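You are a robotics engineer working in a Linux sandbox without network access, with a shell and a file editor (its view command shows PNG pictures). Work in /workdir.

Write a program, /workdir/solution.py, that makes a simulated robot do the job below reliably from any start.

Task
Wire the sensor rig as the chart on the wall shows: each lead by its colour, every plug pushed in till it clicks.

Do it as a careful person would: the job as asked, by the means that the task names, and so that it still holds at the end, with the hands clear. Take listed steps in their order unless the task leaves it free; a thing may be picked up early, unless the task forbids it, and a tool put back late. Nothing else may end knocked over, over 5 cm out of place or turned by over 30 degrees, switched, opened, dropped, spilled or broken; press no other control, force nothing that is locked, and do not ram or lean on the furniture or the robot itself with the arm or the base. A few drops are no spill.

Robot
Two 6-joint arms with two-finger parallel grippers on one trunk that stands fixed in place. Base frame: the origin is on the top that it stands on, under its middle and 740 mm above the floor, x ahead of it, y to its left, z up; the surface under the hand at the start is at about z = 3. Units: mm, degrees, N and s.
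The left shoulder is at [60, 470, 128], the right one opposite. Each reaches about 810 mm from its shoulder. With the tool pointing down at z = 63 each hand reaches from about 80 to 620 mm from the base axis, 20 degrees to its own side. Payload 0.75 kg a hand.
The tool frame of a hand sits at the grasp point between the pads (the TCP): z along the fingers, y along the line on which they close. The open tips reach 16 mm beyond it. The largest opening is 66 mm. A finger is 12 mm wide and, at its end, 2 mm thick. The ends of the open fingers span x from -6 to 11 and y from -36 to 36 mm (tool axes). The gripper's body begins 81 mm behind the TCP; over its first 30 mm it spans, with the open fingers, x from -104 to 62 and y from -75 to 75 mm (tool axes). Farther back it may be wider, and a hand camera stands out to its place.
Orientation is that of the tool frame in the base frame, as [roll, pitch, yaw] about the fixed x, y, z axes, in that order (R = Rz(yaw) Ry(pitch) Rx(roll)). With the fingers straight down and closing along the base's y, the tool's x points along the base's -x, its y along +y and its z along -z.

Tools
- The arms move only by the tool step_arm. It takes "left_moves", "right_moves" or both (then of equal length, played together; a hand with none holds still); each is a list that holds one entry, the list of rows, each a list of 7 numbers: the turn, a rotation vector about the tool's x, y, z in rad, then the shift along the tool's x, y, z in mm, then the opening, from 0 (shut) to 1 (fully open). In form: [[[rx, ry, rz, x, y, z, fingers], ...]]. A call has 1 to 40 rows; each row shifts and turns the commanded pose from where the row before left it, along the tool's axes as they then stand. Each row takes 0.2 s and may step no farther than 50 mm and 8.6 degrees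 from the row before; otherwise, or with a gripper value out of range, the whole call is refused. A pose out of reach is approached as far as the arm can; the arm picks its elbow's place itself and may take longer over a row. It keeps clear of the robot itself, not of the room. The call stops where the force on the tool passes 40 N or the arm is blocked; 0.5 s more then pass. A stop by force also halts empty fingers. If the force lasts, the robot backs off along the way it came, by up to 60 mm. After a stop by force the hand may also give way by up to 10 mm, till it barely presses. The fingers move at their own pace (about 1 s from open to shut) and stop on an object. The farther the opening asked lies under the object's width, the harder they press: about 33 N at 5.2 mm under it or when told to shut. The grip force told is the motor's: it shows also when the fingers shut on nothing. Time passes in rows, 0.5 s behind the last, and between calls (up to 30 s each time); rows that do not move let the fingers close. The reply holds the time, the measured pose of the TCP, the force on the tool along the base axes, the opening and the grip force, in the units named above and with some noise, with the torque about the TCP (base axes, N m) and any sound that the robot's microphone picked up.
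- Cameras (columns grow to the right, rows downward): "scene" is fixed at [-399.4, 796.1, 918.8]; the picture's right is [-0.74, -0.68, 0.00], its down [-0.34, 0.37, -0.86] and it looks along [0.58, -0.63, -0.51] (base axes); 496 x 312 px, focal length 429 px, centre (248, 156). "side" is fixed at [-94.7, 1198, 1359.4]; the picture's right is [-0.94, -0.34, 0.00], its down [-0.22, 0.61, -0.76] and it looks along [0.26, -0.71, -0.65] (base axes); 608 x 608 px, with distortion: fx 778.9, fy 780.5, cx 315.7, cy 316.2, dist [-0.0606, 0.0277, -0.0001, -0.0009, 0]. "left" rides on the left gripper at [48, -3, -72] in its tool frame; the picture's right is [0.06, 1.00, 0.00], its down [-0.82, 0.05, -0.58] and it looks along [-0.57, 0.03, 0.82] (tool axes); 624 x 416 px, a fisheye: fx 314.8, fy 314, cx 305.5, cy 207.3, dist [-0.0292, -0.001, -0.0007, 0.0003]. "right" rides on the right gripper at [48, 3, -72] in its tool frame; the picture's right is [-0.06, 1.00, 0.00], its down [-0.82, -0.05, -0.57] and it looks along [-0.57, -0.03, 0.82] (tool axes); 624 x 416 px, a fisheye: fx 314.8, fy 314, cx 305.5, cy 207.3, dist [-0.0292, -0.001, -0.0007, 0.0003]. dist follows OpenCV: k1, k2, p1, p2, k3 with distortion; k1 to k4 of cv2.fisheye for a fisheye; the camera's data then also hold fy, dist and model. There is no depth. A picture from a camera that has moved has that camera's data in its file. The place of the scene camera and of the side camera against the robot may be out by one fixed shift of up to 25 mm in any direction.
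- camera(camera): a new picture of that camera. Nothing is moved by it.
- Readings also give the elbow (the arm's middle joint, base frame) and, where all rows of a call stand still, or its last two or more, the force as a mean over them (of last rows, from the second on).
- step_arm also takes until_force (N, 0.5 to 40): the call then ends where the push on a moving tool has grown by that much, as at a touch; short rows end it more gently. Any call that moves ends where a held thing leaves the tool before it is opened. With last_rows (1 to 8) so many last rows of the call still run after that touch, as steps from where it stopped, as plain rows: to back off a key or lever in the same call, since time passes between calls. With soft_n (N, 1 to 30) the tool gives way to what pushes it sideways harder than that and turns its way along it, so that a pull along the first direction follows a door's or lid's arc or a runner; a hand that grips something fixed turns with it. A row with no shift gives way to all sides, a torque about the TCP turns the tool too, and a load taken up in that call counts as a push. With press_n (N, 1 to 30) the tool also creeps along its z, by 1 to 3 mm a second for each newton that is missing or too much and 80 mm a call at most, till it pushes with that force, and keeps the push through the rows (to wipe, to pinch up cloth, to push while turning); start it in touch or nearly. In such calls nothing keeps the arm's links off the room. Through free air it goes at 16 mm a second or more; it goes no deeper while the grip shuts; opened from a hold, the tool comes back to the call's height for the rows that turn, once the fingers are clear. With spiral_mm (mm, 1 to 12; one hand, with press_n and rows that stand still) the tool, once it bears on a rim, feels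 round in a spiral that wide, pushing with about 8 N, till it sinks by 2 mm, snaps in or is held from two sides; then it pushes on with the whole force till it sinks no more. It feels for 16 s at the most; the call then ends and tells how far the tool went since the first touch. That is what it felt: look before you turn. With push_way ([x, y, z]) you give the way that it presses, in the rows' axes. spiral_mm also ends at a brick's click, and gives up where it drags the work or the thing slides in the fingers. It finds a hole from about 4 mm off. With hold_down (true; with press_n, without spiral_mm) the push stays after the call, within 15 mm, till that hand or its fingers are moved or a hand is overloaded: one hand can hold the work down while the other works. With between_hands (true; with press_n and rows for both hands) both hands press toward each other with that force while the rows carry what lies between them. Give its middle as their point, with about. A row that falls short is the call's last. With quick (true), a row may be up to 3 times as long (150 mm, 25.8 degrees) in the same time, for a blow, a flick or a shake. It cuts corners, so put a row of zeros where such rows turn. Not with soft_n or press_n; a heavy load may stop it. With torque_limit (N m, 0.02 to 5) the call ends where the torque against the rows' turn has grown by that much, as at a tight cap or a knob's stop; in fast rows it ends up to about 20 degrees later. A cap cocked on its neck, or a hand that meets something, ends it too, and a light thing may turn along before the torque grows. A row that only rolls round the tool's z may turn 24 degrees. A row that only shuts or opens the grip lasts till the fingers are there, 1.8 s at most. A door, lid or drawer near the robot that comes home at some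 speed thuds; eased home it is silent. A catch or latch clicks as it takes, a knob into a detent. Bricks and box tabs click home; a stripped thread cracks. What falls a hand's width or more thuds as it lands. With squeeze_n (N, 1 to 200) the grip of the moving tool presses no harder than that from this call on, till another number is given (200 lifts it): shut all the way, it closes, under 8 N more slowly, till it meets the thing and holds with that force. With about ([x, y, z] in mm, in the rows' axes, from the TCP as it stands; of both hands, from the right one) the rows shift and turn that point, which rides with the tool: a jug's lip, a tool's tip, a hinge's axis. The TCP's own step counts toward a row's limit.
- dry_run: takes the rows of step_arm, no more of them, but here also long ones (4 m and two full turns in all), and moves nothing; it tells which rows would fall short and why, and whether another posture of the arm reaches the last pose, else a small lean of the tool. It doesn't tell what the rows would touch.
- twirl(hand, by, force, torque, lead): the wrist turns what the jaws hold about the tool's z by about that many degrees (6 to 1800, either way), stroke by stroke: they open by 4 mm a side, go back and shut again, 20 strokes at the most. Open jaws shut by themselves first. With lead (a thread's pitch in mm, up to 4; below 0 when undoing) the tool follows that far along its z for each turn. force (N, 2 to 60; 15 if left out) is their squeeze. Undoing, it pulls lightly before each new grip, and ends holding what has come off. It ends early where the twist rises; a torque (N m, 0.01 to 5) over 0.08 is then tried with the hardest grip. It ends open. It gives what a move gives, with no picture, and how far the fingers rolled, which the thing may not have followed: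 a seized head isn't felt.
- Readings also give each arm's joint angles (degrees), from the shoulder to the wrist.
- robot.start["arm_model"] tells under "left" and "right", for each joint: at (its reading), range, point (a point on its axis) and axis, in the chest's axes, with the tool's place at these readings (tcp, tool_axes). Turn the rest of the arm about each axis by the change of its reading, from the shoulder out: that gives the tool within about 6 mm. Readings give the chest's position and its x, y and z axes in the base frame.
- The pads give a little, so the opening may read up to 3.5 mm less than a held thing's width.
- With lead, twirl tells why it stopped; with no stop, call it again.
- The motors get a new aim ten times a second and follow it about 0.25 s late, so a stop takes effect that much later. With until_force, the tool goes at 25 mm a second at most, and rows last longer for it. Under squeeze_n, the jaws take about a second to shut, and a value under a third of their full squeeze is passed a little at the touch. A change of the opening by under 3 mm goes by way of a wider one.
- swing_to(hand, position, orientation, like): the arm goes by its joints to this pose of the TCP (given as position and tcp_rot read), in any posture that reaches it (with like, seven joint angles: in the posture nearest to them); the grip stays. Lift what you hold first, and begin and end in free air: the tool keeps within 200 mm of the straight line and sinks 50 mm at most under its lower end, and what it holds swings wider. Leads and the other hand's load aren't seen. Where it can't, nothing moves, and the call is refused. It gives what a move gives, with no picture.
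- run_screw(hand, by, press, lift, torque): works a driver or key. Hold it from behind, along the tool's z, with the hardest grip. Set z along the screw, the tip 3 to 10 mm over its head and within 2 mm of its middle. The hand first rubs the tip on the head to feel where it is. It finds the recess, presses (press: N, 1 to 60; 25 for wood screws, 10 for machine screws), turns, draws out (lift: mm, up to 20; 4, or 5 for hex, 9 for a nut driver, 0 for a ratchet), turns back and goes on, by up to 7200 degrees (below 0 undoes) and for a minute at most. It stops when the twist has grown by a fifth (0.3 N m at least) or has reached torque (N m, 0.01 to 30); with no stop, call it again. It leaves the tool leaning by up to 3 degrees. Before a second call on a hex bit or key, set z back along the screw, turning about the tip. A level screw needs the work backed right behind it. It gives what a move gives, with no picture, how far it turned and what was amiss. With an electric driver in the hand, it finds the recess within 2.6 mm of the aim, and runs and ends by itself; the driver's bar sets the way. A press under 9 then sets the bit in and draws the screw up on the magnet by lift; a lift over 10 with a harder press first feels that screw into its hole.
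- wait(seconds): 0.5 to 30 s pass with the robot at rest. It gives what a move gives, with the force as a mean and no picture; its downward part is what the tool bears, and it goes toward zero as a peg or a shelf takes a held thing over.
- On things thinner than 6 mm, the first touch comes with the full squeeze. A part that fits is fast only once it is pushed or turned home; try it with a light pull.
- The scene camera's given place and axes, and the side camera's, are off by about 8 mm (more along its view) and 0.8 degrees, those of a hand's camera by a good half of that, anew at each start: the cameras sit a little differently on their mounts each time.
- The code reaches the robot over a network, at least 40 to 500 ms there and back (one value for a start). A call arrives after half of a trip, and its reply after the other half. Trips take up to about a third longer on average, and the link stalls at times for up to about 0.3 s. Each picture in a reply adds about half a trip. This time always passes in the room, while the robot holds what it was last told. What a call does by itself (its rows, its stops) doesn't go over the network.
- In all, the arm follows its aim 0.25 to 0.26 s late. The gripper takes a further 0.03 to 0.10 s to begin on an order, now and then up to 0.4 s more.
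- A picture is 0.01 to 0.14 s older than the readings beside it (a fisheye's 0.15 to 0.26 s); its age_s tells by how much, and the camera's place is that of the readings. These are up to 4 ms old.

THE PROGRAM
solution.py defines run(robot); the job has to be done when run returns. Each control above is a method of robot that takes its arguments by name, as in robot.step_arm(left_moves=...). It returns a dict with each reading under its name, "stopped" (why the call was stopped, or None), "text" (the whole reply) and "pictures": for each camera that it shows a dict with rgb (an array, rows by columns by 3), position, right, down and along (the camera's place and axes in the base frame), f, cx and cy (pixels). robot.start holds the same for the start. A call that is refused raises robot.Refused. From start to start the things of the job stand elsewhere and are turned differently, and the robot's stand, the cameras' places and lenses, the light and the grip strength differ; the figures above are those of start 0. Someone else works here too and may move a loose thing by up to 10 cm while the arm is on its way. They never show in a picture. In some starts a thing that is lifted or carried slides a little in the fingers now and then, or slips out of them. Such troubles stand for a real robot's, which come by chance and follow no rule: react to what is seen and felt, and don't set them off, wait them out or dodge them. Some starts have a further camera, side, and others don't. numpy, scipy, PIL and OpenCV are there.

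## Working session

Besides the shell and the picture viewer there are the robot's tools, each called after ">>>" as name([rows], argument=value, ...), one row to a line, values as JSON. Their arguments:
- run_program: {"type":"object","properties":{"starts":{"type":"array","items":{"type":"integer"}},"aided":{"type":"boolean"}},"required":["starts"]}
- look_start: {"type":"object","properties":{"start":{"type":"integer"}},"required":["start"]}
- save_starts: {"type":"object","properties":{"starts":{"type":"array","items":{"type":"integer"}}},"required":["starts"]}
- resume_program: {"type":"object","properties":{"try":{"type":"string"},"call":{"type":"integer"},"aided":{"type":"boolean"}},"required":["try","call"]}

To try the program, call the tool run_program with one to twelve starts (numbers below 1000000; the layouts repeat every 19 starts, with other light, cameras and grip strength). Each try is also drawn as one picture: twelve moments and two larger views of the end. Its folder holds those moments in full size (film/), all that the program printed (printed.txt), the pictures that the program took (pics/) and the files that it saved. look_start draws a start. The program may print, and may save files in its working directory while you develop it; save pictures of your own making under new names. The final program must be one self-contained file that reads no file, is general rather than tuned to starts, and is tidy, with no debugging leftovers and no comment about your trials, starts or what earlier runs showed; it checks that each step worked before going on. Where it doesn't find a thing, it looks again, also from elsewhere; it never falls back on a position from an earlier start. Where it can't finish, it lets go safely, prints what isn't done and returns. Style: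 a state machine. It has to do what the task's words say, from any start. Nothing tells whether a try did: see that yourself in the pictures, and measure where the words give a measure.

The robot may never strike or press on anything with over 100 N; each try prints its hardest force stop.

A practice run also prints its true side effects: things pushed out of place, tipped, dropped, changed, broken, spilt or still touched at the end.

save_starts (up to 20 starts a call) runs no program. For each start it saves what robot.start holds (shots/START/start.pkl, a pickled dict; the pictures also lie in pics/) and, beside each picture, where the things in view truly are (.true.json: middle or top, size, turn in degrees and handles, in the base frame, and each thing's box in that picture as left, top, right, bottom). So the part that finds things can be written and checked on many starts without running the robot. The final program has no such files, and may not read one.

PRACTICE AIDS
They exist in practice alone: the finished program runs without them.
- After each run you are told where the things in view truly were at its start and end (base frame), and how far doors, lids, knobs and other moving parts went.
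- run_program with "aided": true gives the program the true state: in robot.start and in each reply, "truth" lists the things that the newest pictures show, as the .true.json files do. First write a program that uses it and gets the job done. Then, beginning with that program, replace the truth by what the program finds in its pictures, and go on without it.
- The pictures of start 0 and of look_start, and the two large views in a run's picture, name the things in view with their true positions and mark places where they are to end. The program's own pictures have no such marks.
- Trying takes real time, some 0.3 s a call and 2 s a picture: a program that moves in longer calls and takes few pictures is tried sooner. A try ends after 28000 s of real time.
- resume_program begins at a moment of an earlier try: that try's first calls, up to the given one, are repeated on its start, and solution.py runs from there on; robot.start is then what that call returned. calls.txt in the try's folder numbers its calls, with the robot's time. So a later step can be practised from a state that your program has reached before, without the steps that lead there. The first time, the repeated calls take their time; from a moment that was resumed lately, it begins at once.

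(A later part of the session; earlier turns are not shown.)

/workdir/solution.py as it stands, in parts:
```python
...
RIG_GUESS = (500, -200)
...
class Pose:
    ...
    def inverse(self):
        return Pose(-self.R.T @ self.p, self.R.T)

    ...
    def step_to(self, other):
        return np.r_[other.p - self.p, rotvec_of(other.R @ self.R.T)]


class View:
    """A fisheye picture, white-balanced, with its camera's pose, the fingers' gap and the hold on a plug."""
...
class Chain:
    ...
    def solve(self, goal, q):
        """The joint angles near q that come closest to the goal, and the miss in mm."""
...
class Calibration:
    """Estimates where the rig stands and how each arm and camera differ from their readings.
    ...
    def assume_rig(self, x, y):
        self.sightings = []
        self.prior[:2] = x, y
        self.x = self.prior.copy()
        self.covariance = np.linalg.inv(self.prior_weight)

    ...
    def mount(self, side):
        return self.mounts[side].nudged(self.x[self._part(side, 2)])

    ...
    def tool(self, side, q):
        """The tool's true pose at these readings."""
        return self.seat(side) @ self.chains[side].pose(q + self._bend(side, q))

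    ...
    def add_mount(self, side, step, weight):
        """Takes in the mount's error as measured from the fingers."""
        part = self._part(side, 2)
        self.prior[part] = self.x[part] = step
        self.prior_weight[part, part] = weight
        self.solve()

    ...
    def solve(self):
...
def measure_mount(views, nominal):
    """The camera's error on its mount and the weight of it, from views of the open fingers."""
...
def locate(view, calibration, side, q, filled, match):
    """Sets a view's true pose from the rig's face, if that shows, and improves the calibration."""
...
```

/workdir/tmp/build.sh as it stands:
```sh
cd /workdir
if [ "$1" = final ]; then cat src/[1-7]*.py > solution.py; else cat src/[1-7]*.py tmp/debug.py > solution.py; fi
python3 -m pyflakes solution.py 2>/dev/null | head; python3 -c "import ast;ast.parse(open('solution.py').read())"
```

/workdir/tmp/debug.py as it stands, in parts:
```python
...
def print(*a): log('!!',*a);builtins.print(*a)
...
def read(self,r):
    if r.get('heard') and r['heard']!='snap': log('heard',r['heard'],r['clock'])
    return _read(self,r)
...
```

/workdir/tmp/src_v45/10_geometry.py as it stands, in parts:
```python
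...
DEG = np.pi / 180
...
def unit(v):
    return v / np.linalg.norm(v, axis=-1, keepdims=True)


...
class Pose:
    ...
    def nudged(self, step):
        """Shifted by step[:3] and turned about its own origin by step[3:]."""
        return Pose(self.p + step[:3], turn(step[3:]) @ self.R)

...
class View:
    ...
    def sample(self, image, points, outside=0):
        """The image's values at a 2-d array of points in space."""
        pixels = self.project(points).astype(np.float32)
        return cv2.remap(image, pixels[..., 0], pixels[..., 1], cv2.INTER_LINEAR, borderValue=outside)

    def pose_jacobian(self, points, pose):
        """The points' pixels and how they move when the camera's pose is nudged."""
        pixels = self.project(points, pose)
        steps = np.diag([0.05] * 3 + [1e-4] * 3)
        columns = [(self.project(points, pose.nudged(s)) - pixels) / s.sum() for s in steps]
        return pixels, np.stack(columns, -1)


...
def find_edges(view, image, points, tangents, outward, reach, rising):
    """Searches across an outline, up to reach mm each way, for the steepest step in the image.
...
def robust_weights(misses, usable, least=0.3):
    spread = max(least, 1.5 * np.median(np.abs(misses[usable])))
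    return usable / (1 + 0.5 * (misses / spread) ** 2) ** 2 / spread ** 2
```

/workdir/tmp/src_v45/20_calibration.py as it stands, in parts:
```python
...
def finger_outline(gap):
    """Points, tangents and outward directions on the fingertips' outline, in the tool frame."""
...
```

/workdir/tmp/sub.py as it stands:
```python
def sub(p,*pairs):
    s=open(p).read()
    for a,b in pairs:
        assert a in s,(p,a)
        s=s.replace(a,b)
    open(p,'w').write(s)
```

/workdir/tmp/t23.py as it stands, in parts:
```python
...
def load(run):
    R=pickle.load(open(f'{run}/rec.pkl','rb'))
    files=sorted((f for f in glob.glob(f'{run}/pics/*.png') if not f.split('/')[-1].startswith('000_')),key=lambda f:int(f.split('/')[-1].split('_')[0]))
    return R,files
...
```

```bash
cd /workdir; cat > tmp/repro29.py <<'E'
import pickle,json,glob,sys,numpy as np
from PIL import Image
exec(open('solution.py').read())
np.set_printoptions(precision=2,suppress=True,linewidth=200)
run_dir,st=sys.argv[1],sys.argv[2]
start=pickle.load(open(f'shots/{st}/start.pkl','rb'))
cal=Calibration(start);cal.assume_rig(*RIG_GUESS)
def pic(f):
    d=json.load(open(f[:-4]+'.json'));d['rgb']=np.array(Image.open(f).convert('RGB'));return d
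q={s:np.radians(start[s+'_joint angles'])[cal.chains[s].used] for s in('left','right')}
files=[f for f in sorted(glob.glob(run_dir+'/pics/*.png')) if '/000_' not in f]
views={'left':[],'right':[]};mount={'left':None,'right':None}
for n,f in enumerate(files[:12]):
    side='left' if 'left' in f else 'right'
    if side=='right' and views['left']: break
    v=View(pic(f),start[side+'_finger_gap'])
    q[side],miss=cal.chains[side].solve(v.reported@cal.mounts[side].inverse(),q[side])
    vs=views[side]
    m=6 if n==0 else (3 if sum(x.located for x in vs)<2 else 2)
    if side=='right' and len(vs)>=5: m=0
    locate(v,cal,side,q[side],(),m);vs.append(v)
    r=''
    if not mount[side] and len(vs)>=3:
        mount[side]=measure_mount(vs,cal.mounts[side]);r=mount[side] and mount[side][0]
        if mount[side]: cal.add_mount(side,*mount[side])
    print(f[-14:],round(miss,2),m,v.located,r,start[side+'_finger_gap'])
E
python3 tmp/repro29.py runs/063_start600029 600029
```

```text
/002_right.png 0.0 6 True  66.1
/005_right.png 0.0 3 True  66.1
/007_right.png 0.0 2 True [ 6.14 -1.97 -2.05 -0.    0.01 -0.  ] 66.1
/010_right.png 0.0 2 True  66.1
/013_right.png 0.0 2 True  66.1
/017_right.png 0.0 0 True  66.1
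/019_right.png 0.0 0 True  66.1
s/023_left.png 0.0 3 True  66.1
s/026_left.png 0.0 3 True  66.1
s/028_left.png 0.0 2 True None 66.1
s/031_left.png 0.0 2 True None 66.1
```

```bash
cd /workdir; cat >> tmp/repro29.py <<'E'
def mm(views,nominal,gap=None,draw=None):
    view = copy.copy(views[0])
    image = np.max([v.grey for v in views], axis=0)
    points, tangents, outward = finger_outline(gap or view.gap)
    sight = points - nominal.p
    across = unit(np.cross(tangents, sight))
    across *= np.sign((across * outward).sum(1))[:, None]
    shifts = np.array(list(itertools.product(np.arange(-15, 15.1, 1.25), repeat=3)))
    view.pose = nominal
    inner = view.sample(image, (points - across)[None] - shifts[:, None])
    outer = view.sample(image, (points + across)[None] - shifts[:, None])
    sc=np.clip((outer - inner) / (outer + inner + 10), -0.1, 0.3).mean(1)
    for i in np.argsort(-sc)[:4]: print('  cand',shifts[i],sc[i].round(3))
    step = np.r_[shifts[sc.argmax()], np.zeros(3)]
    prior = np.diag(Calibration.MOUNT_SPREAD ** -2.0)
    for reach in (2, 1.5, 1, 0.7):
        view.pose = nominal.nudged(step)
        edges = find_edges(view, image, points, tangents, across, reach, 1)
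        usable = edges.slope > 4
        pixels, J = view.pose_jacobian(points, view.pose)
        misses, J = edges.misses(pixels), np.einsum("na,nab->nb", edges.normals, J)
        weighted = J.T * robust_weights(misses, usable) / 8
        step = step - np.linalg.solve(weighted @ J + prior, weighted @ misses + prior @ step)
        print(' ',reach,usable.sum(),len(usable),step[:3],step[3:]/DEG,np.mean(usable & (np.abs(misses) < 0.8)).round(2))
    print(edges.slope.round(1));print(misses.round(1))
    if draw:
        im=cv2.resize(np.clip(image*1.6,0,255).astype(np.uint8),None,fx=3,fy=3,interpolation=cv2.INTER_CUBIC);im=cv2.cvtColor(im,cv2.COLOR_GRAY2BGR)
        for p,u,m in zip(pixels,usable,misses): cv2.circle(im,tuple(int(round(c*3+1)) for c in p),2,(0,255,0) if u and abs(m)<.8 else (0,0,255),-1)
        cv2.imwrite(draw,im[300:900,350:1550])
mm(views['left'],cal.mounts['left'],draw='tmp/a.png')
E
python3 tmp/repro29.py runs/063_start600029 600029 | tail -22
```

```text
/005_right.png 0.0 3 True  66.1
/007_right.png 0.0 2 True [ 6.14 -1.97 -2.05 -0.    0.01 -0.  ] 66.1
/010_right.png 0.0 2 True  66.1
/013_right.png 0.0 2 True  66.1
/017_right.png 0.0 0 True  66.1
/019_right.png 0.0 0 True  66.1
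s/023_left.png 0.0 3 True  66.1
s/026_left.png 0.0 3 True  66.1
s/028_left.png 0.0 2 True None 66.1
s/031_left.png 0.0 2 True None 66.1
  cand [ 11.25   1.25 -15.  ] 0.263
  cand [ 11.25   1.25 -13.75] 0.261
  cand [ 12.5    1.25 -15.  ] 0.253
  cand [ 11.25   1.25 -12.5 ] 0.249
  2 72 72 [ 10.65   1.8  -13.15] [-0.16  0.    0.1 ] 0.51
  1.5 48 72 [  9.54   3.5  -10.15] [-0.04  0.04  0.71] 0.57
  1 60 72 [ 9.36  3.71 -9.51] [-0.06 -0.    0.78] 0.56
  0.7 60 72 [ 9.19  3.89 -8.89] [-0.09 -0.04  0.84] 0.56
[ 0.  -0.   0.5  0.4  0.   0.2  0.   0.4  0.2  0.3  5.6  7.7  7.4  7.3  7.   6.3  6.3  5.8  4.5  4.6  3.8  3.4  4.1  4.2 27.4 26.2 28.  27.9 27.5 26.9 28.9 27.7 28.5 26.1 26.2 29.3 21.9 23.5 21.3
 20.7 22.5 21.1 22.6 20.5 17.9 28.1 27.6 28.2 30.5 28.3 32.3 31.1 35.  33.4 34.3 31.8 32.5 32.9 32.1 38.1 35.4 36.3 21.8 22.2 29.4 34.3 21.4 22.5 22.6 23.  22.7 24. ]
[ 3.9  4.5  0.4  2.   3.9  1.2  4.5  0.3  1.5  1.3  1.1  2.   1.8  1.6  1.7  1.8  1.7  2.1  2.1  1.9  1.9  1.7  1.8  2.1  0.4  0.3  0.3  0.1  0.   0.2  0.  -0.1  0.  -0.2 -0.2 -0.2 -1.2 -1.3 -1.3
 -1.2 -1.5 -1.3 -1.5 -1.6  0.2  0.1  0.2  0.2  0.1  0.2  0.   0.  -0.  -0.1 -0.2 -0.1 -0.1 -0.2 -0.4 -0.5 -0.3  0.1 -0.3 -0.4 -0.4 -0.5 -0.1 -0.3 -0.2  0.1  0.1  0.1]
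```

View /workdir/tmp/a.png

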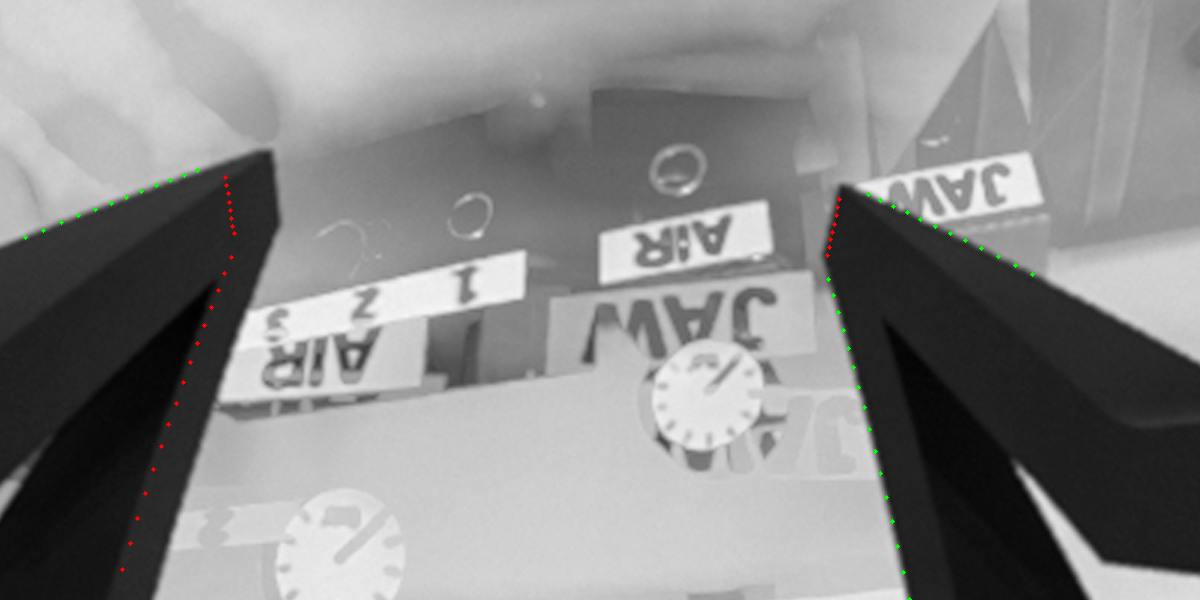

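```bash
cd /workdir; ls shots | wc -l; cat > tmp/mount2.py <<'E'
import pickle,glob,sys,numpy as np
exec(open('solution.py').read())
np.set_printoptions(precision=1,suppress=True,linewidth=200)
def wide(views,nominal):
    view = copy.copy(views[0])
    image = np.max([v.grey for v in views], axis=0)
    points, tangents, outward = finger_outline(view.gap)
    across = unit(np.cross(tangents, points - nominal.p))
    across *= np.sign((across * outward).sum(1))[:, None]
    lat=np.arange(-20, 20.1, 1.25)
    shifts = np.array(list(itertools.product(lat,lat,np.arange(-40,40.1,2))))@nominal.R.T
    view.pose = nominal
    inner = view.sample(image, (points - across)[None] - shifts[:, None])
    outer = view.sample(image, (points + across)[None] - shifts[:, None])
    sc=np.clip((outer - inner) / (outer + inner + 10), -0.1, 0.3).mean(1)
    return shifts[sc.argmax()]@nominal.R, sc.max()
def one(f):
    s=pickle.load(open(f,'rb'));cal=Calibration(s);out=[]
    for side in('right','left'):
        v=View(s['pictures'][side],s[side+'_finger_gap']);r,sc=wide([v],cal.mounts[side])
        out.append((f.split('/')[1],side,r,sc,r@cal.mounts[side].R.T))
    return out
from multiprocessing import Pool
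if __name__=='__main__':
    R=sum(Pool(4).map(one,sorted(glob.glob('shots/*/start.pkl'))),[])
    pickle.dump(R,open('tmp/mount2.pkl','wb'))
    for side in('right','left'):
        A=np.array([r[2] for r in R if r[1]==side and r[3]>0.27]);print(side,len(A),'mean',A.mean(0),'std',A.std(0),'min',A.min(0),'max',A.max(0))
    for r in R:
        if np.abs(r[4]).max()>13.5 and r[3]>.25: print(r[0],r[1],r[2],round(float(r[3]),3),r[4])
    print(np.histogram([r[3] for r in R]))
E
nproc; time python3 tmp/mount2.py
```

```text
107
2multiprocessing.pool.RemoteTraceback: 
"""
Traceback (most recent call last):
  File "/workdir/tmp/mount2.py", line 20, in one
    v=View(s['pictures'][side],s[side+'_finger_gap']);r,sc=wide([v],cal.mounts[side])
                                                           ~~~~^^^^^^^^^^^^^^^^^^^^^^
  File "/workdir/tmp/mount2.py", line 13, in wide
    inner = view.sample(image, (points - across)[None] - shifts[:, None])
  File "<string>", line 210, in sample
cv2.error: OpenCV(4.12.0) /io/opencv/modules/imgproc/src/imgwarp.cpp:1713: error: (-215:Assertion failed) dst.cols < SHRT_MAX && dst.rows < SHRT_MAX && src.cols < SHRT_MAX && src.rows < SHRT_MAX in function 'remap'

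"""

The above exception was the direct cause of the following exception:

Traceback (most recent call last):
  File "/workdir/tmp/mount2.py", line 25, in <module>
    R=sum(Pool(4).map(one,sorted(glob.glob('shots/*/start.pkl'))),[])
          ~~~~~~~~~~~^^^^^^^^^^^^^^^^^^^^^^^^^^^^^^^^^^^^^^^^^^^^
cv2.error: OpenCV(4.12.0) /io/opencv/modules/imgproc/src/imgwarp.cpp:1713: error: (-215:Assertion failed) dst.cols < SHRT_MAX && dst.rows < SHRT_MAX && src.cols < SHRT_MAX && src.rows < SHRT_MAX in function 'remap'


real	0m3.174s
user	0m4.415s
sys	0m1.415s
```

```bash
cd /workdir; sed -i 's/lat=np.arange(-20, 20.1, 1.25)/lat=np.arange(-17.5, 17.6, 1.25)/; s/np.arange(-40,40.1,2)/np.arange(-36,36.1,2)/; s/Pool(4)/Pool(2)/' tmp/mount2.py; time python3 tmp/mount2.py; sed -n 184,225p src/10_geometry.py
```

```text
right 85 mean [0.4 0.3 2.2] std [2.8 2.9 5.2] min [ -7.5  -8.8 -10. ] max [ 7.5  8.8 14. ]
left 12 mean [ 2.4 -0.  -1.2] std [2.1 2.2 5.1] min [ -1.2  -5.  -12. ] max [6.2 3.7 8. ]
600029 left [  1.2   0.  -22. ] 0.262 [ 12.7   0.5 -18. ]
(array([10, 11, 21, 18, 16, 25, 17, 23, 57, 16]), array([0.2, 0.2, 0.2, 0.2, 0.2, 0.3, 0.3, 0.3, 0.3, 0.3, 0.3], dtype=float32))

    def project(self, points, pose=None):
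        pose = pose or self.pose
        q = (points - pose.p) @ pose.R
        radius = np.hypot(q[..., 0], q[..., 1]) + 1e-9
        angle = np.minimum(np.arctan2(radius, q[..., 2]), 1.5)
        return q[..., :2] * (angle * self._stretch(angle) / radius)[..., None] * self.focal + self.centre

    def rays(self, pixels):
        m = (pixels - self.centre) / self.focal
        radius = np.hypot(m[..., 0], m[..., 1]) + 1e-12
        angle = radius
        for _ in range(8):
            angle = radius / self._stretch(angle)
        own = np.concatenate([m * (np.sin(angle) / radius)[..., None], np.cos(angle)[..., None]], -1)
        return own @ self.pose.R.T

    def inside(self, pixels, margin=5):
        height, width = self.grey.shape
        in_lens = np.linalg.norm((pixels - self.centre) / self.focal, axis=-1) < 0.97
        return (in_lens & (pixels[..., 0] > margin) & (pixels[..., 0] < width - 1 - margin)
                & (pixels[..., 1] > margin) & (pixels[..., 1] < height - 1 - margin))

    def sample(self, image, points, outside=0):
        """The image's values at a 2-d array of points in space."""
        pixels = self.project(points).astype(np.float32)
        return cv2.remap(image, pixels[..., 0], pixels[..., 1], cv2.INTER_LINEAR, borderValue=outside)

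    def pose_jacobian(self, points, pose):
        """The points' pixels and how they move when the camera's pose is nudged."""
        pixels = self.project(points, pose)
        steps = np.diag([0.05] * 3 + [1e-4] * 3)
        columns = [(self.project(points, pose.nudged(s)) - pixels) / s.sum() for s in steps]
        return pixels, np.stack(columns, -1)


def chroma(rgb, colour):
    """How strongly each pixel shows a lead's colour; greys and other hues give zero."""
    a = rgb[..., 0] - 0.5 * (rgb[..., 1] + rgb[..., 2])
    b = 0.866 * (rgb[..., 1] - rgb[..., 2])
    cos, sin = np.cos(HUES[colour] * DEG), np.sin(HUES[colour] * DEG)
    along, across = a * cos + b * sin, np.abs(b * cos - a * sin)
real	0m41.244s
user	1m6.516s
sys	0m10.627s
```

```bash
cd /workdir; python3 - <<'E'
exec(open('tmp/sub.py').read())
sub('src/20_calibration.py',('''    shifts = np.array(list(itertools.product(np.arange(-15, 15.1, 1.25), repeat=3)))
''','''    sideways, along_view = np.arange(-15, 15.1, 1.25), np.arange(-33, 33.1, 1.5)
    shifts = np.array(list(itertools.product(sideways, sideways, along_view))) @ nominal.R.T
'''))
E
bash tmp/build.sh final; python3 tmp/repro29.py runs/063_start600029 600029 | head -11
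cat > tmp/mount3.py <<'E'
import pickle,glob,sys,json,os,numpy as np
from PIL import Image
exec(open('solution.py').read())
old={};exec(open('tmp/sol_v45.py').read(),old)
np.set_printoptions(precision=2,suppress=True,linewidth=200)
N={s:[] for s in('left','right')}
for f in sorted(glob.glob('shots/*/start.pkl')):
    c=Calibration(pickle.load(open(f,'rb')))
    for s in N: N[s].append(c.mounts[s])
for s in N: print(s,np.std([m.p for m in N[s]],0),np.std([N[s][0].step_to(m)[3:]/DEG for m in N[s]],0))
def pic(f):
    d=json.load(open(f[:-4]+'.json'));d['rgb']=np.array(Image.open(f).convert('RGB'));return d
def one(d):
    out=[]
    for s in N:
        fs=[f for f in sorted(glob.glob(f'{d}/pics/*_{s}.png')) if '/000_' not in f][:3]
        if len(fs)<3: continue
        vs=[View(pic(f),66.0) for f in fs]
        a=measure_mount(vs,N[s][0]);b=old['measure_mount'](vs,N[s][0])
        out.append((d,s,a,b))
    return out
from multiprocessing import Pool
if __name__=='__main__':
    R=sum(Pool(2).map(one,sorted(glob.glob('runs/0[456]*'))),[])
    pickle.dump(R,open('tmp/mount3.pkl','wb'))
    print(len(R))
    for d,s,a,b in R:
        if a is None or b is None or np.abs(a[0]-b[0])[:3].max()>.3: print(d,s,a and a[0][:3],b and b[0][:3])
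    A=np.array([a[0][:3]@N[s][0].R for d,s,a,b in R if a]);print(A.std(0),A.min(0),A.max(0))
    d,s,a,b=R[-1];C=np.linalg.inv(a[1]);Rm=N[s][0].R;print(np.sqrt(np.diag(Rm.T@C[:3,:3]@Rm)))
E
time python3 tmp/mount3.py
```

```text
/002_right.png 0.0 6 True  66.1
/005_right.png 0.0 3 True  66.1
/007_right.png 0.0 2 True [ 6.18 -1.89 -2.09 -0.    0.01 -0.  ] 66.1
/010_right.png 0.0 2 True  66.1
/013_right.png 0.0 2 True  66.1
/017_right.png 0.0 0 True  66.1
/019_right.png 0.0 0 True  66.1
s/023_left.png 0.0 3 True  66.1
s/026_left.png 0.0 3 True  66.1
s/028_left.png 0.0 2 True [ 12.11   0.25 -18.39   0.     0.    -0.01] 66.1
s/031_left.png 0.0 2 True  66.1
left [0.75 0.31 0.95] [0.05 0.06 0.05]
right [0.95 1.03 0.24] [0.05 0.06 0.06]
106
runs/041_start57028 right [-3.33  3.52 10.42] [-3.13  3.38  9.88]
runs/042_start600003 right [-9.56 -6.34  3.87] [-9.72 -6.03  3.51]
runs/055_start700003 right [-10.26   1.75   8.09] [-10.28   1.81   8.48]
runs/059_start600016 left [-4.32 -0.48 11.08] [-4.35 -0.46 11.4 ]
[2.49 2.37 5.51] [ -6.74  -4.7  -10.27] [ 6.26  6.12 12.7 ]
[0.45 0.4  0.16]
real	0m35.207s
user	0m53.399s
sys	0m6.807s
```

```bash
cd /workdir; cat > tmp/repro29b.py <<'E'
import pickle,json,glob,sys,numpy as np
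from PIL import Image
exec(open('solution.py').read())
np.set_printoptions(precision=1,suppress=True,linewidth=200)
run_dir,st=sys.argv[1],sys.argv[2]
def shifted(d,o):
    d=dict(d);d['position']=np.array(d['position'])+np.column_stack([d['right'],d['down'],d['along']])@o;return d
def pic(f):
    d=json.load(open(f[:-4]+'.json'));d['rgb']=np.array(Image.open(f).convert('RGB'));return d
files=[f for f in sorted(glob.glob(run_dir+'/pics/*_right.png')) if '/000_' not in f][:5]
for o in [(0,0,0),(0,0,20),(0,0,-28),(11,0,0),(-11,0,0),(0,8,0),(0,-14,0),(8,6,15),(-8,-12,-22)]:
    o=np.array(o,float)
    start=pickle.load(open(f'shots/{st}/start.pkl','rb'));start['pictures']['right']=shifted(start['pictures']['right'],o)
    cal=Calibration(start);cal.assume_rig(*RIG_GUESS);side='right'
    q=np.radians(start[side+'_joint angles'])[cal.chains[side].used];vs=[];mount=None
    for n,f in enumerate(files):
        v=View(shifted(pic(f),o),66.1)
        q,miss=cal.chains[side].solve(v.reported@cal.mounts[side].inverse(),q)
        locate(v,cal,side,q,(),6 if n==0 else (3 if sum(x.located for x in vs)<2 else 2));vs.append(v)
        if not mount and len(vs)>=3:
            mount=measure_mount(vs,cal.mounts[side])
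            if mount: cal.add_mount(side,*mount)
    print(o,[int(v.located) for v in vs],mount and mount[0][:3]@cal.mounts[side].R,cal.mount(side).p,cal.tool(side,q).p,cal.x[:3])
E
python3 tmp/repro29b.py runs/063_start600029 600029
```

```text
[0. 0. 0.] [1, 1, 1, 1, 1] [-2.3 -3.8 -5.2] [ 52.6   2.3 -74.7] [-109.3  109.6  125.2] [ 483.1 -202.9   -1.1]
[ 0.  0. 20.] [1, 1, 1, 1, 1] [ -2.2  -3.9 -24.9] [ 52.5   2.2 -74.3] [-109.7  109.7  125.4] [ 483.4 -202.9   -1.1]
[  0.   0. -28.] [1, 1, 1, 1, 1] [-1.9 -3.9 22.6] [ 52.7   2.5 -74.9] [-109.1  109.6  125.2] [ 483.1 -202.8   -1.3]
[11.  0.  0.] [1, 1, 1, 1, 1] [-13.   -3.8  -5.2] [ 52.6   2.5 -74.8] [-109.3  109.6  125.2] [ 483.  -202.9   -1.1]
[-11.   0.   0.] [1, 1, 1, 1, 1] [ 8.5 -3.7 -5.2] [ 52.6   2.  -74.7] [-109.3  109.6  125.1] [ 483.  -203.    -1.2]
[0. 8. 0.] [1, 1, 1, 1, 1] [ -2.2 -11.7  -5.2] [ 52.6   2.3 -74.8] [-109.3  109.6  125.2] [ 482.9 -203.    -1.1]
[  0. -14.   0.] [1, 1, 1, 1, 1] [-2.2 10.  -5.1] [ 52.7   2.3 -74.6] [-109.5  109.6  125. ] [ 483.2 -202.8   -0.9]
[ 8.  6. 15.] [1, 1, 1, 1, 1] [-10.3  -9.8 -20. ] [ 52.5   2.3 -74.6] [-109.4  109.6  125.3] [ 483.2 -202.9   -1.2]
[ -8. -12. -22.] [1, 1, 1, 1, 1] [ 5.7  7.9 16.7] [ 52.8   2.2 -74.7] [-109.3  109.6  125. ] [ 483.3 -202.7   -1.1]
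```

```bash
cd /workdir; bash tmp/build.sh final; awk 'length>120' solution.py; cp solution.py tmp/sol_v46.py; rm -rf tmp/src_v46; cp -r src tmp/src_v46; diff tmp/sol_v44.py solution.py
```

```text
497c497,498
<     shifts = np.array(list(itertools.product(np.arange(-15, 15.1, 1.25), repeat=3)))
---
>     sideways, along_view = np.arange(-15, 15.1, 1.25), np.arange(-33, 33.1, 1.5)
>     shifts = np.array(list(itertools.product(sideways, sideways, along_view))) @ nominal.R.T
1025a1027,1033
> def is_crossed(views, plug):
>     """Whether two views show another lead passing low over a plug or its nose."""
>     line = plug.pose.apply(np.arange(-22, NOSE_REACH + 6, 2)[:, None] * X)
>     points = line + np.arange(4, 31, 2)[:, None, None] * Z
>     return leads_at(views, points, other_colours(plug.colour)).any(0).sum() >= 2
> 
> 
1451a1460,1468
> def plan_retreat(arm, way, filled):
>     """How far to draw a gripped plug back along the mat, so that its nose gets out from under a lead."""
>     for back in range(way.back + 45, way.back, -12):
>         pose = offset(way.tool, back, way.aside)
>         if can_come_down(pose, filled) and np.isfinite(arm.strain(pose)):
>             return back
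>     return way.back
> 
> 
1881,1882c1898,1901
<         if way.back or way.aside:
<             arm.move(offset(arm.pose, way.back + 20 * bool(way.back), way.aside, 8), stride=10)
---
>         under_lead = way.back or not self.grasp.backward and is_crossed(self.close_views, self.plug)
>         back = plan_retreat(arm, way, self.filled) if under_lead else 0
>         if back or way.aside:
>             arm.move(offset(arm.pose, back, way.aside, 8), stride=10)
```

>>> run_program(starts=[600031,600032,600033,600034,600035])

```text
start 600031: the program ran to its end; ended at 586 s after 439 calls; force stops 0; side effects: none; picture: runs/065_start600031/film.png
truly, at the start (base frame, mm): yellow lead middle [171.0, -213.0, 6.0]; yellow plug middle [260.0, -116.0, 11.0], turned -63.0 degrees; yellow plug middle [281.0, -184.0, 11.0], turned -45.0 degrees; blue lead middle [275.0, -62.0, 6.0]; blue plug middle [382.0, -1.0, 11.0], turned -75.0 degrees; blue plug middle [404.0, -82.0, 11.0], turned -75.0 degrees; orange lead middle [285.0, -364.0, 8.0]; orange plug middle [409.0, -368.0, 11.0], turned -108.0 degrees; orange plug middle [383.0, -448.0, 11.0], turned -112.0 degrees; green lead middle [257.0, -280.0, 9.0]; green plug middle [378.0, -225.0, 11.0], turned -83.0 degrees; green plug middle [374.0, -307.0, 11.0], turned -81.0 degrees; red caddy middle [400.0, 290.0, 15.0], turned -90.0 degrees; black loupe middle [210.0, 410.0, 20.0], turned -90.0 degrees; orange oilstone middle [200.0, 338.0, 13.0], turned 0.0 degrees; marking blue tin middle [210.0, 255.0, 16.0], turned -90.0 degrees
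truly, at the end (base frame, mm): yellow lead middle [355.0, -78.0, 34.0]; yellow plug middle [461.0, 39.0, 53.0], turned -87.0 degrees; yellow plug middle [461.0, -177.0, 53.0], turned -90.0 degrees; blue lead middle [346.0, -80.0, 28.0]; blue plug middle [460.0, -50.0, 52.0], turned -91.0 degrees; blue plug middle [461.0, -133.0, 53.0], turned -90.0 degrees; orange lead middle [346.0, -303.0, 30.0]; orange plug middle [461.0, -267.0, 53.0], turned -90.0 degrees; orange plug middle [461.0, -350.0, 54.0], turned -91.0 degrees; green lead middle [355.0, -331.0, 31.0]; green plug middle [461.0, -222.0, 53.0], turned -90.0 degrees; green plug middle [461.0, -440.0, 53.0], turned -91.0 degrees; black loupe middle [210.0, 410.0, 20.0], turned -90.0 degrees; orange oilstone middle [200.0, 338.0, 13.0], turned 0.0 degrees; red caddy middle [400.0, 290.0, 15.0], turned -90.0 degrees; small oiler middle [210.0, 180.0, 59.0], turned -90.0 degrees
The rig is wired as the chart shows.

start 600032: the program ran to its end; ended at 645 s after 395 calls; force stops 0; side effects: none; picture: runs/065_start600032/film.png
truly, at the start (base frame, mm): yellow lead middle [152.0, -265.0, 6.0]; yellow plug middle [260.0, -188.0, 11.0], turned -74.0 degrees; yellow plug middle [275.0, -278.0, 11.0], turned -73.0 degrees; blue lead middle [235.0, 63.0, 6.0]; blue plug middle [358.0, 34.0, 11.0], turned -123.0 degrees; blue plug middle [313.0, -37.0, 11.0], turned -123.0 degrees; orange lead middle [283.0, -301.0, 6.0]; orange plug middle [407.0, -273.0, 11.0], turned -97.0 degrees; orange plug middle [397.0, -356.0, 11.0], turned -97.0 degrees; green lead middle [308.0, -161.0, 11.0]; green plug middle [431.0, -148.0, 11.0], turned -102.0 degrees; green plug middle [414.0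, -230.0, 11.0], turned -102.0 degrees; black loupe middle [210.0, 410.0, 20.0], turned -90.0 degrees; red caddy middle [400.0, 290.0, 15.0], turned -90.0 degrees; orange oilstone middle [200.0, 338.0, 13.0], turned 0.0 degrees; marking blue tin middle [210.0, 255.0, 16.0], turned -90.0 degrees
truly, at the end (base frame, mm): yellow lead middle [354.0, -69.0, 34.0]; yellow plug middle [461.0, 40.0, 53.0], turned -89.0 degrees; yellow plug middle [461.0, -178.0, 53.0], turned -89.0 degrees; blue lead middle [345.0, -94.0, 29.0]; blue plug middle [461.0, -50.0, 53.0], turned -89.0 degrees; blue plug middle [461.0, -133.0, 53.0], turned -89.0 degrees; orange lead middle [345.0, -306.0, 31.0]; orange plug middle [461.0, -268.0, 54.0], turned -90.0 degrees; orange plug middle [461.0, -350.0, 54.0], turned -90.0 degrees; green lead middle [353.0, -329.0, 38.0]; green plug middle [461.0, -222.0, 53.0], turned -90.0 degrees; green plug middle [460.0, -440.0, 54.0], turned -90.0 degrees; black loupe middle [210.0, 410.0, 20.0], turned -90.0 degrees; orange oilstone middle [200.0, 338.0, 13.0], turned 0.0 degrees; red caddy middle [400.0, 290.0, 15.0], turned -90.0 degrees; marking blue tin middle [210.0, 255.0, 16.0], turned -90.0 degrees
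The rig is wired as the chart shows.

start 600033: the program ran to its end; ended at 582 s after 429 calls; force stops 0; side effects: none; picture: runs/065_start600033/film.png
truly, at the start (base frame, mm): yellow lead middle [186.0, -108.0, 7.0]; yellow plug middle [305.0, -68.0, 11.0], turned -90.0 degrees; yellow plug middle [305.0, -151.0, 11.0], turned -90.0 degrees; blue lead middle [274.0, -57.0, 6.0]; blue plug middle [363.0, 32.0, 11.0], turned -65.0 degrees; blue plug middle [399.0, -43.0, 11.0], turned -65.0 degrees; orange lead middle [268.0, -394.0, 6.0]; orange plug middle [389.0, -355.0, 11.0], turned -91.0 degrees; orange plug middle [387.0, -439.0, 11.0], turned -91.0 degrees; green lead middle [203.0, -212.0, 6.0]; green plug middle [330.0, -215.0, 11.0], turned -111.0 degrees; green plug middle [300.0, -293.0, 11.0], turned -111.0 degrees; small oiler middle [210.0, 180.0, 59.0], turned -90.0 degrees; marking blue tin middle [210.0, 255.0, 16.0], turned -90.0 degrees; red caddy middle [400.0, 290.0, 15.0], turned -90.0 degrees; orange oilstone middle [200.0, 338.0, 13.0], turned 0.0 degrees
truly, at the end (base frame, mm): yellow lead middle [355.0, -70.0, 30.0]; yellow plug middle [461.0, 40.0, 53.0], turned -90.0 degrees; yellow plug middle [461.0, -177.0, 52.0], turned -90.0 degrees; blue lead middle [345.0, -97.0, 28.0]; blue plug middle [461.0, -50.0, 53.0], turned -90.0 degrees; blue plug middle [461.0, -133.0, 53.0], turned -89.0 degrees; orange lead middle [345.0, -313.0, 30.0]; orange plug middle [461.0, -268.0, 53.0], turned -90.0 degrees; orange plug middle [461.0, -350.0, 54.0], turned -90.0 degrees; green lead middle [354.0, -330.0, 34.0]; green plug middle [461.0, -223.0, 53.0], turned -89.0 degrees; green plug middle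 [460.0, -440.0, 54.0], turned -91.0 degrees; black loupe middle [210.0, 410.0, 20.0], turned -90.0 degrees; orange oilstone middle [200.0, 338.0, 13.0], turned 0.0 degrees; red caddy middle [400.0, 290.0, 15.0], turned -90.0 degrees; small oiler middle [210.0, 180.0, 59.0], turned -90.0 degrees
take: the fingers closed to 2.9 mm, which is not a plug's width
The rig is wired as the chart shows.

start 600034: the program ran to its end; ended at 793 s after 424 calls; force stops 0; side effects: none; picture: runs/065_start600034/film.png
truly, at the start (base frame, mm): yellow lead middle [176.0, -152.0, 6.0]; yellow plug middle [300.0, -127.0, 11.0], turned -98.0 degrees; yellow plug middle [288.0, -210.0, 11.0], turned -98.0 degrees; blue lead middle [296.0, 9.0, 6.0]; blue plug middle [418.0, 42.0, 11.0], turned -94.0 degrees; blue plug middle [412.0, -41.0, 11.0], turned -94.0 degrees; orange lead middle [141.0, -276.0, 5.0]; orange plug middle [267.0, -277.0, 11.0], turned -110.0 degrees; orange plug middle [238.0, -356.0, 11.0], turned -110.0 degrees; green lead middle [303.0, -305.0, 11.0]; green plug middle [416.0, -250.0, 11.0], turned -83.0 degrees; green plug middle [426.0, -334.0, 11.0], turned -83.0 degrees; black loupe middle [210.0, 410.0, 20.0], turned -90.0 degrees; red caddy middle [400.0, 290.0, 15.0], turned -90.0 degrees; orange oilstone middle [200.0, 338.0, 13.0], turned 0.0 degrees; marking blue tin middle [210.0, 255.0, 16.0], turned -90.0 degrees
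truly, at the end (base frame, mm): yellow lead middle [354.0, -69.0, 35.0]; yellow plug middle [461.0, 40.0, 54.0], turned -89.0 degrees; yellow plug middle [461.0, -177.0, 54.0], turned -90.0 degrees; blue lead middle [345.0, -92.0, 29.0]; blue plug middle [461.0, -50.0, 53.0], turned -89.0 degrees; blue plug middle [461.0, -133.0, 53.0], turned -89.0 degrees; orange lead middle [345.0, -307.0, 32.0]; orange plug middle [461.0, -267.0, 54.0], turned -90.0 degrees; orange plug middle [461.0, -350.0, 54.0], turned -91.0 degrees; green lead middle [357.0, -330.0, 30.0]; green plug middle [461.0, -223.0, 54.0], turned -89.0 degrees; green plug middle [461.0, -440.0, 54.0], turned -91.0 degrees; black loupe middle [210.0, 410.0, 20.0], turned -90.0 degrees; orange oilstone middle [200.0, 338.0, 13.0], turned 0.0 degrees; red caddy middle [400.0, 290.0, 15.0], turned -90.0 degrees; marking blue tin middle [210.0, 255.0, 16.0], turned -90.0 degrees
The rig is wired as the chart shows.

start 600035: the program ran to its end; ended at 563 s after 389 calls; force stops 0; side effects: none; picture: runs/065_start600035/film.png
truly, at the start (base frame, mm): yellow lead middle [150.0, -122.0, 6.0]; yellow plug middle [276.0, -113.0, 11.0], turned -106.0 degrees; yellow plug middle [254.0, -194.0, 11.0], turned -105.0 degrees; blue lead middle [305.0, -100.0, 6.0]; blue plug middle [418.0, -43.0, 11.0], turned -82.0 degrees; blue plug middle [429.0, -126.0, 11.0], turned -82.0 degrees; orange lead middle [158.0, -296.0, 6.0]; orange plug middle [278.0, -256.0, 11.0], turned -90.0 degrees; orange plug middle [277.0, -340.0, 11.0], turned -91.0 degrees; green lead middle [251.0, -218.0, 6.0]; green plug middle [378.0, -221.0, 11.0], turned -111.0 degrees; green plug middle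 [348.0, -299.0, 11.0], turned -111.0 degrees; small oiler middle [210.0, 180.0, 59.0], turned -90.0 degrees; marking blue tin middle [210.0, 255.0, 16.0], turned -90.0 degrees; red caddy middle [400.0, 290.0, 15.0], turned -90.0 degrees; orange oilstone middle [200.0, 338.0, 13.0], turned 0.0 degrees
truly, at the end (base frame, mm): yellow lead middle [354.0, -68.0, 32.0]; yellow plug middle [461.0, 40.0, 52.0], turned -89.0 degrees; yellow plug middle [461.0, -177.0, 52.0], turned -89.0 degrees; blue lead middle [345.0, -94.0, 27.0]; blue plug middle [461.0, -50.0, 52.0], turned -91.0 degrees; blue plug middle [461.0, -132.0, 52.0], turned -90.0 degrees; orange lead middle [346.0, -321.0, 30.0]; orange plug middle [461.0, -268.0, 53.0], turned -89.0 degrees; orange plug middle [461.0, -350.0, 54.0], turned -89.0 degrees; green lead middle [354.0, -330.0, 33.0]; green plug middle [461.0, -223.0, 52.0], turned -90.0 degrees; green plug middle [460.0, -440.0, 54.0], turned -90.0 degrees; black loupe middle [210.0, 410.0, 20.0], turned -90.0 degrees; orange oilstone middle [200.0, 338.0, 13.0], turned 0.0 degrees; red caddy middle [400.0, 290.0, 15.0], turned -90.0 degrees; marking blue tin middle [210.0, 255.0, 16.0], turned -90.0 degrees
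The rig is wired as the chart shows.
```

>>> run_program(starts=[600036,600037,600038,600039,600040])

```text
start 600036: the program ran to its end; ended at 544 s after 388 calls; force stops 0; side effects: none; picture: runs/066_start600036/film.png
truly, at the start (base frame, mm): yellow lead middle [195.0, -129.0, 6.0]; yellow plug middle [309.0, -74.0, 11.0], turned -83.0 degrees; yellow plug middle [318.0, -157.0, 11.0], turned -83.0 degrees; blue lead middle [290.0, -112.0, 8.0]; blue plug middle [382.0, -38.0, 11.0], turned -62.0 degrees; blue plug middle [422.0, -112.0, 11.0], turned -62.0 degrees; orange lead middle [263.0, -333.0, 6.0]; orange plug middle [379.0, -282.0, 11.0], turned -86.0 degrees; orange plug middle [385.0, -366.0, 11.0], turned -86.0 degrees; green lead middle [214.0, -281.0, 8.0]; green plug middle [336.0, -247.0, 11.0], turned -94.0 degrees; green plug middle [331.0, -330.0, 11.0], turned -94.0 degrees; black loupe middle [210.0, 410.0, 20.0], turned -90.0 degrees; red caddy middle [400.0, 290.0, 15.0], turned -90.0 degrees; orange oilstone middle [200.0, 338.0, 13.0], turned 0.0 degrees; marking blue tin middle [210.0, 255.0, 16.0], turned -90.0 degrees
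truly, at the end (base frame, mm): yellow lead middle [355.0, -69.0, 32.0]; yellow plug middle [461.0, 40.0, 53.0], turned -91.0 degrees; yellow plug middle [461.0, -177.0, 53.0], turned -90.0 degrees; blue lead middle [349.0, -69.0, 30.0]; blue plug middle [461.0, -50.0, 53.0], turned -90.0 degrees; blue plug middle [461.0, -133.0, 54.0], turned -90.0 degrees; orange lead middle [345.0, -316.0, 31.0]; orange plug middle [460.0, -267.0, 54.0], turned -89.0 degrees; orange plug middle [461.0, -350.0, 54.0], turned -90.0 degrees; green lead middle [354.0, -330.0, 36.0]; green plug middle [461.0, -223.0, 53.0], turned -90.0 degrees; green plug middle [461.0, -440.0, 54.0], turned -91.0 degrees; black loupe middle [210.0, 410.0, 20.0], turned -90.0 degrees; orange oilstone middle [200.0, 338.0, 13.0], turned 0.0 degrees; red caddy middle [400.0, 290.0, 15.0], turned -90.0 degrees; marking blue tin middle [210.0, 255.0, 16.0], turned -90.0 degrees
The rig is wired as the chart shows.

start 600037: the program ran to its end; ended at 529 s after 412 calls; force stops 0; side effects: none; picture: runs/066_start600037/film.png
truly, at the start (base frame, mm): yellow lead middle [283.0, -76.0, 7.0]; yellow plug middle [412.0, -93.0, 11.0], turned -121.0 degrees; yellow plug middle [370.0, -163.0, 11.0], turned -119.0 degrees; blue lead middle [200.0, 21.0, 5.0]; blue plug middle [320.0, 61.0, 11.0], turned -91.0 degrees; blue plug middle [319.0, -23.0, 11.0], turned -91.0 degrees; orange lead middle [341.0, -363.0, 6.0]; orange plug middle [467.0, -375.0, 11.0], turned -114.0 degrees; orange plug middle [432.0, -451.0, 11.0], turned -114.0 degrees; green lead middle [326.0, -196.0, 6.0]; green plug middle [448.0, -228.0, 11.0], turned -124.0 degrees; green plug middle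 [401.0, -298.0, 11.0], turned -124.0 degrees; black loupe middle [260.0, 410.0, 20.0], turned -90.0 degrees; red caddy middle [450.0, 290.0, 15.0], turned -90.0 degrees; orange oilstone middle [250.0, 338.0, 13.0], turned 0.0 degrees; marking blue tin middle [260.0, 255.0, 16.0], turned -90.0 degrees
truly, at the end (base frame, mm): yellow lead middle [406.0, -74.0, 30.0]; yellow plug middle [511.0, 40.0, 53.0], turned -89.0 degrees; yellow plug middle [511.0, -177.0, 54.0], turned -90.0 degrees; blue lead middle [395.0, -95.0, 30.0]; blue plug middle [511.0, -50.0, 53.0], turned -89.0 degrees; blue plug middle [511.0, -133.0, 53.0], turned -89.0 degrees; orange lead middle [395.0, -312.0, 30.0]; orange plug middle [511.0, -267.0, 53.0], turned -90.0 degrees; orange plug middle [511.0, -350.0, 54.0], turned -90.0 degrees; green lead middle [404.0, -332.0, 34.0]; green plug middle [511.0, -223.0, 54.0], turned -88.0 degrees; green plug middle [511.0, -440.0, 54.0], turned -91.0 degrees; black loupe middle [260.0, 410.0, 20.0], turned -90.0 degrees; orange oilstone middle [250.0, 338.0, 13.0], turned 0.0 degrees; marking blue tin middle [260.0, 255.0, 16.0], turned -90.0 degrees; small oiler middle [260.0, 180.0, 59.0], turned -90.0 degrees
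push: no click with the nose -1 mm in
The rig is wired as the chart shows.

start 600038: the program ran to its end; ended at 523 s after 403 calls; force stops 0; side effects: none; picture: runs/066_start600038/film.png
truly, at the start (base frame, mm): yellow lead middle [350.0, -138.0, 6.0]; yellow plug middle [467.0, -89.0, 11.0], turned -86.0 degrees; yellow plug middle [472.0, -172.0, 11.0], turned -86.0 degrees; blue lead middle [305.0, -48.0, 6.0]; blue plug middle [401.0, 34.0, 11.0], turned -69.0 degrees; blue plug middle [431.0, -44.0, 11.0], turned -69.0 degrees; orange lead middle [192.0, -301.0, 6.0]; orange plug middle [317.0, -278.0, 11.0], turned -98.0 degrees; orange plug middle [304.0, -361.0, 11.0], turned -99.0 degrees; green lead middle [320.0, -266.0, 6.0]; green plug middle [435.0, -212.0, 11.0], turned -84.0 degrees; green plug middle [443.0, -296.0, 11.0], turned -84.0 degrees; black loupe middle [260.0, 410.0, 20.0], turned -90.0 degrees; red caddy middle [450.0, 290.0, 15.0], turned -90.0 degrees; orange oilstone middle [250.0, 338.0, 13.0], turned 0.0 degrees; marking blue tin middle [260.0, 255.0, 16.0], turned -90.0 degrees
truly, at the end (base frame, mm): yellow lead middle [405.0, -70.0, 33.0]; yellow plug middle [511.0, 39.0, 53.0], turned -88.0 degrees; yellow plug middle [511.0, -178.0, 53.0], turned -90.0 degrees; blue lead middle [394.0, -91.0, 30.0]; blue plug middle [510.0, -50.0, 54.0], turned -89.0 degrees; blue plug middle [511.0, -133.0, 53.0], turned -90.0 degrees; orange lead middle [395.0, -313.0, 31.0]; orange plug middle [511.0, -267.0, 53.0], turned -89.0 degrees; orange plug middle [511.0, -350.0, 54.0], turned -90.0 degrees; green lead middle [404.0, -332.0, 35.0]; green plug middle [511.0, -222.0, 54.0], turned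 -89.0 degrees; green plug middle [511.0, -440.0, 54.0], turned -90.0 degrees; black loupe middle [260.0, 410.0, 20.0], turned -90.0 degrees; orange oilstone middle [250.0, 338.0, 13.0], turned 0.0 degrees; marking blue tin middle [260.0, 255.0, 16.0], turned -90.0 degrees; small oiler middle [260.0, 180.0, 59.0], turned -90.0 degrees
The rig is wired as the chart shows.

start 600039: the program ran to its end; ended at 589 s after 401 calls; force stops 0; side effects: none; picture: runs/066_start600039/film.png
truly, at the start (base frame, mm): yellow lead middle [345.0, -96.0, 6.0]; yellow plug middle [470.0, -75.0, 11.0], turned -100.0 degrees; yellow plug middle [456.0, -158.0, 11.0], turned -100.0 degrees; blue lead middle [354.0, 9.0, 6.0]; blue plug middle [474.0, 51.0, 11.0], turned -90.0 degrees; blue plug middle [474.0, -33.0, 11.0], turned -90.0 degrees; orange lead middle [227.0, -284.0, 6.0]; orange plug middle [353.0, -292.0, 11.0], turned -113.0 degrees; orange plug middle [320.0, -369.0, 11.0], turned -113.0 degrees; green lead middle [349.0, -261.0, 7.0]; green plug middle [473.0, -221.0, 11.0], turned -98.0 degrees; green plug middle [461.0, -304.0, 11.0], turned -98.0 degrees; black loupe middle [260.0, 410.0, 20.0], turned -90.0 degrees; red caddy middle [450.0, 290.0, 15.0], turned -90.0 degrees; orange oilstone middle [250.0, 338.0, 13.0], turned 0.0 degrees; marking blue tin middle [260.0, 255.0, 16.0], turned -90.0 degrees
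truly, at the end (base frame, mm): yellow lead middle [405.0, -70.0, 32.0]; yellow plug middle [511.0, 40.0, 54.0], turned -88.0 degrees; yellow plug middle [511.0, -178.0, 54.0], turned -89.0 degrees; blue lead middle [396.0, -86.0, 27.0]; blue plug middle [511.0, -50.0, 52.0], turned -92.0 degrees; blue plug middle [511.0, -133.0, 53.0], turned -89.0 degrees; orange lead middle [395.0, -307.0, 33.0]; orange plug middle [511.0, -267.0, 54.0], turned -90.0 degrees; orange plug middle [511.0, -350.0, 54.0], turned -90.0 degrees; green lead middle [407.0, -339.0, 29.0]; green plug middle [511.0, -223.0, 54.0], turned -88.0 degrees; green plug middle [511.0, -440.0, 54.0], turned -90.0 degrees; black loupe middle [260.0, 410.0, 20.0], turned -90.0 degrees; orange oilstone middle [250.0, 338.0, 13.0], turned 0.0 degrees; marking blue tin middle [260.0, 255.0, 16.0], turned -90.0 degrees; small oiler middle [260.0, 180.0, 59.0], turned -90.0 degrees
The rig is wired as the chart shows.

start 600040: the program ran to its end; ended at 581 s after 416 calls; force stops 0; side effects: none; picture: runs/066_start600040/film.png
truly, at the start (base frame, mm): yellow lead middle [213.0, -182.0, 6.0]; yellow plug middle [303.0, -99.0, 11.0], turned -62.0 degrees; yellow plug middle [343.0, -172.0, 11.0], turned -62.0 degrees; blue lead middle [221.0, -10.0, 6.0]; blue plug middle [340.0, 33.0, 11.0], turned -89.0 degrees; blue plug middle [341.0, -51.0, 11.0], turned -89.0 degrees; orange lead middle [291.0, -385.0, 6.0]; orange plug middle [414.0, -358.0, 11.0], turned -97.0 degrees; orange plug middle [404.0, -442.0, 11.0], turned -97.0 degrees; green lead middle [167.0, -285.0, 6.0]; green plug middle [272.0, -213.0, 11.0], turned -75.0 degrees; green plug middle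 [293.0, -294.0, 11.0], turned -75.0 degrees; black loupe middle [210.0, 410.0, 20.0], turned -90.0 degrees; red caddy middle [400.0, 290.0, 15.0], turned -90.0 degrees; orange oilstone middle [200.0, 338.0, 13.0], turned 0.0 degrees; marking blue tin middle [210.0, 255.0, 16.0], turned -90.0 degrees
truly, at the end (base frame, mm): yellow lead middle [355.0, -64.0, 34.0]; yellow plug middle [461.0, 40.0, 53.0], turned -89.0 degrees; yellow plug middle [460.0, -178.0, 54.0], turned -91.0 degrees; blue lead middle [346.0, -85.0, 30.0]; blue plug middle [461.0, -50.0, 54.0], turned -89.0 degrees; blue plug middle [461.0, -132.0, 53.0], turned -90.0 degrees; orange lead middle [345.0, -308.0, 31.0]; orange plug middle [461.0, -268.0, 54.0], turned -89.0 degrees; orange plug middle [461.0, -350.0, 54.0], turned -91.0 degrees; green lead middle [354.0, -332.0, 37.0]; green plug middle [461.0, -223.0, 54.0], turned -89.0 degrees; green plug middle [461.0, -440.0, 54.0], turned -90.0 degrees; black loupe middle [210.0, 410.0, 20.0], turned -90.0 degrees; orange oilstone middle [200.0, 338.0, 13.0], turned 0.0 degrees; red caddy middle [400.0, 290.0, 15.0], turned -90.0 degrees; marking blue tin middle [210.0, 255.0, 16.0], turned -90.0 degrees
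The rig is wired as the chart shows.
```

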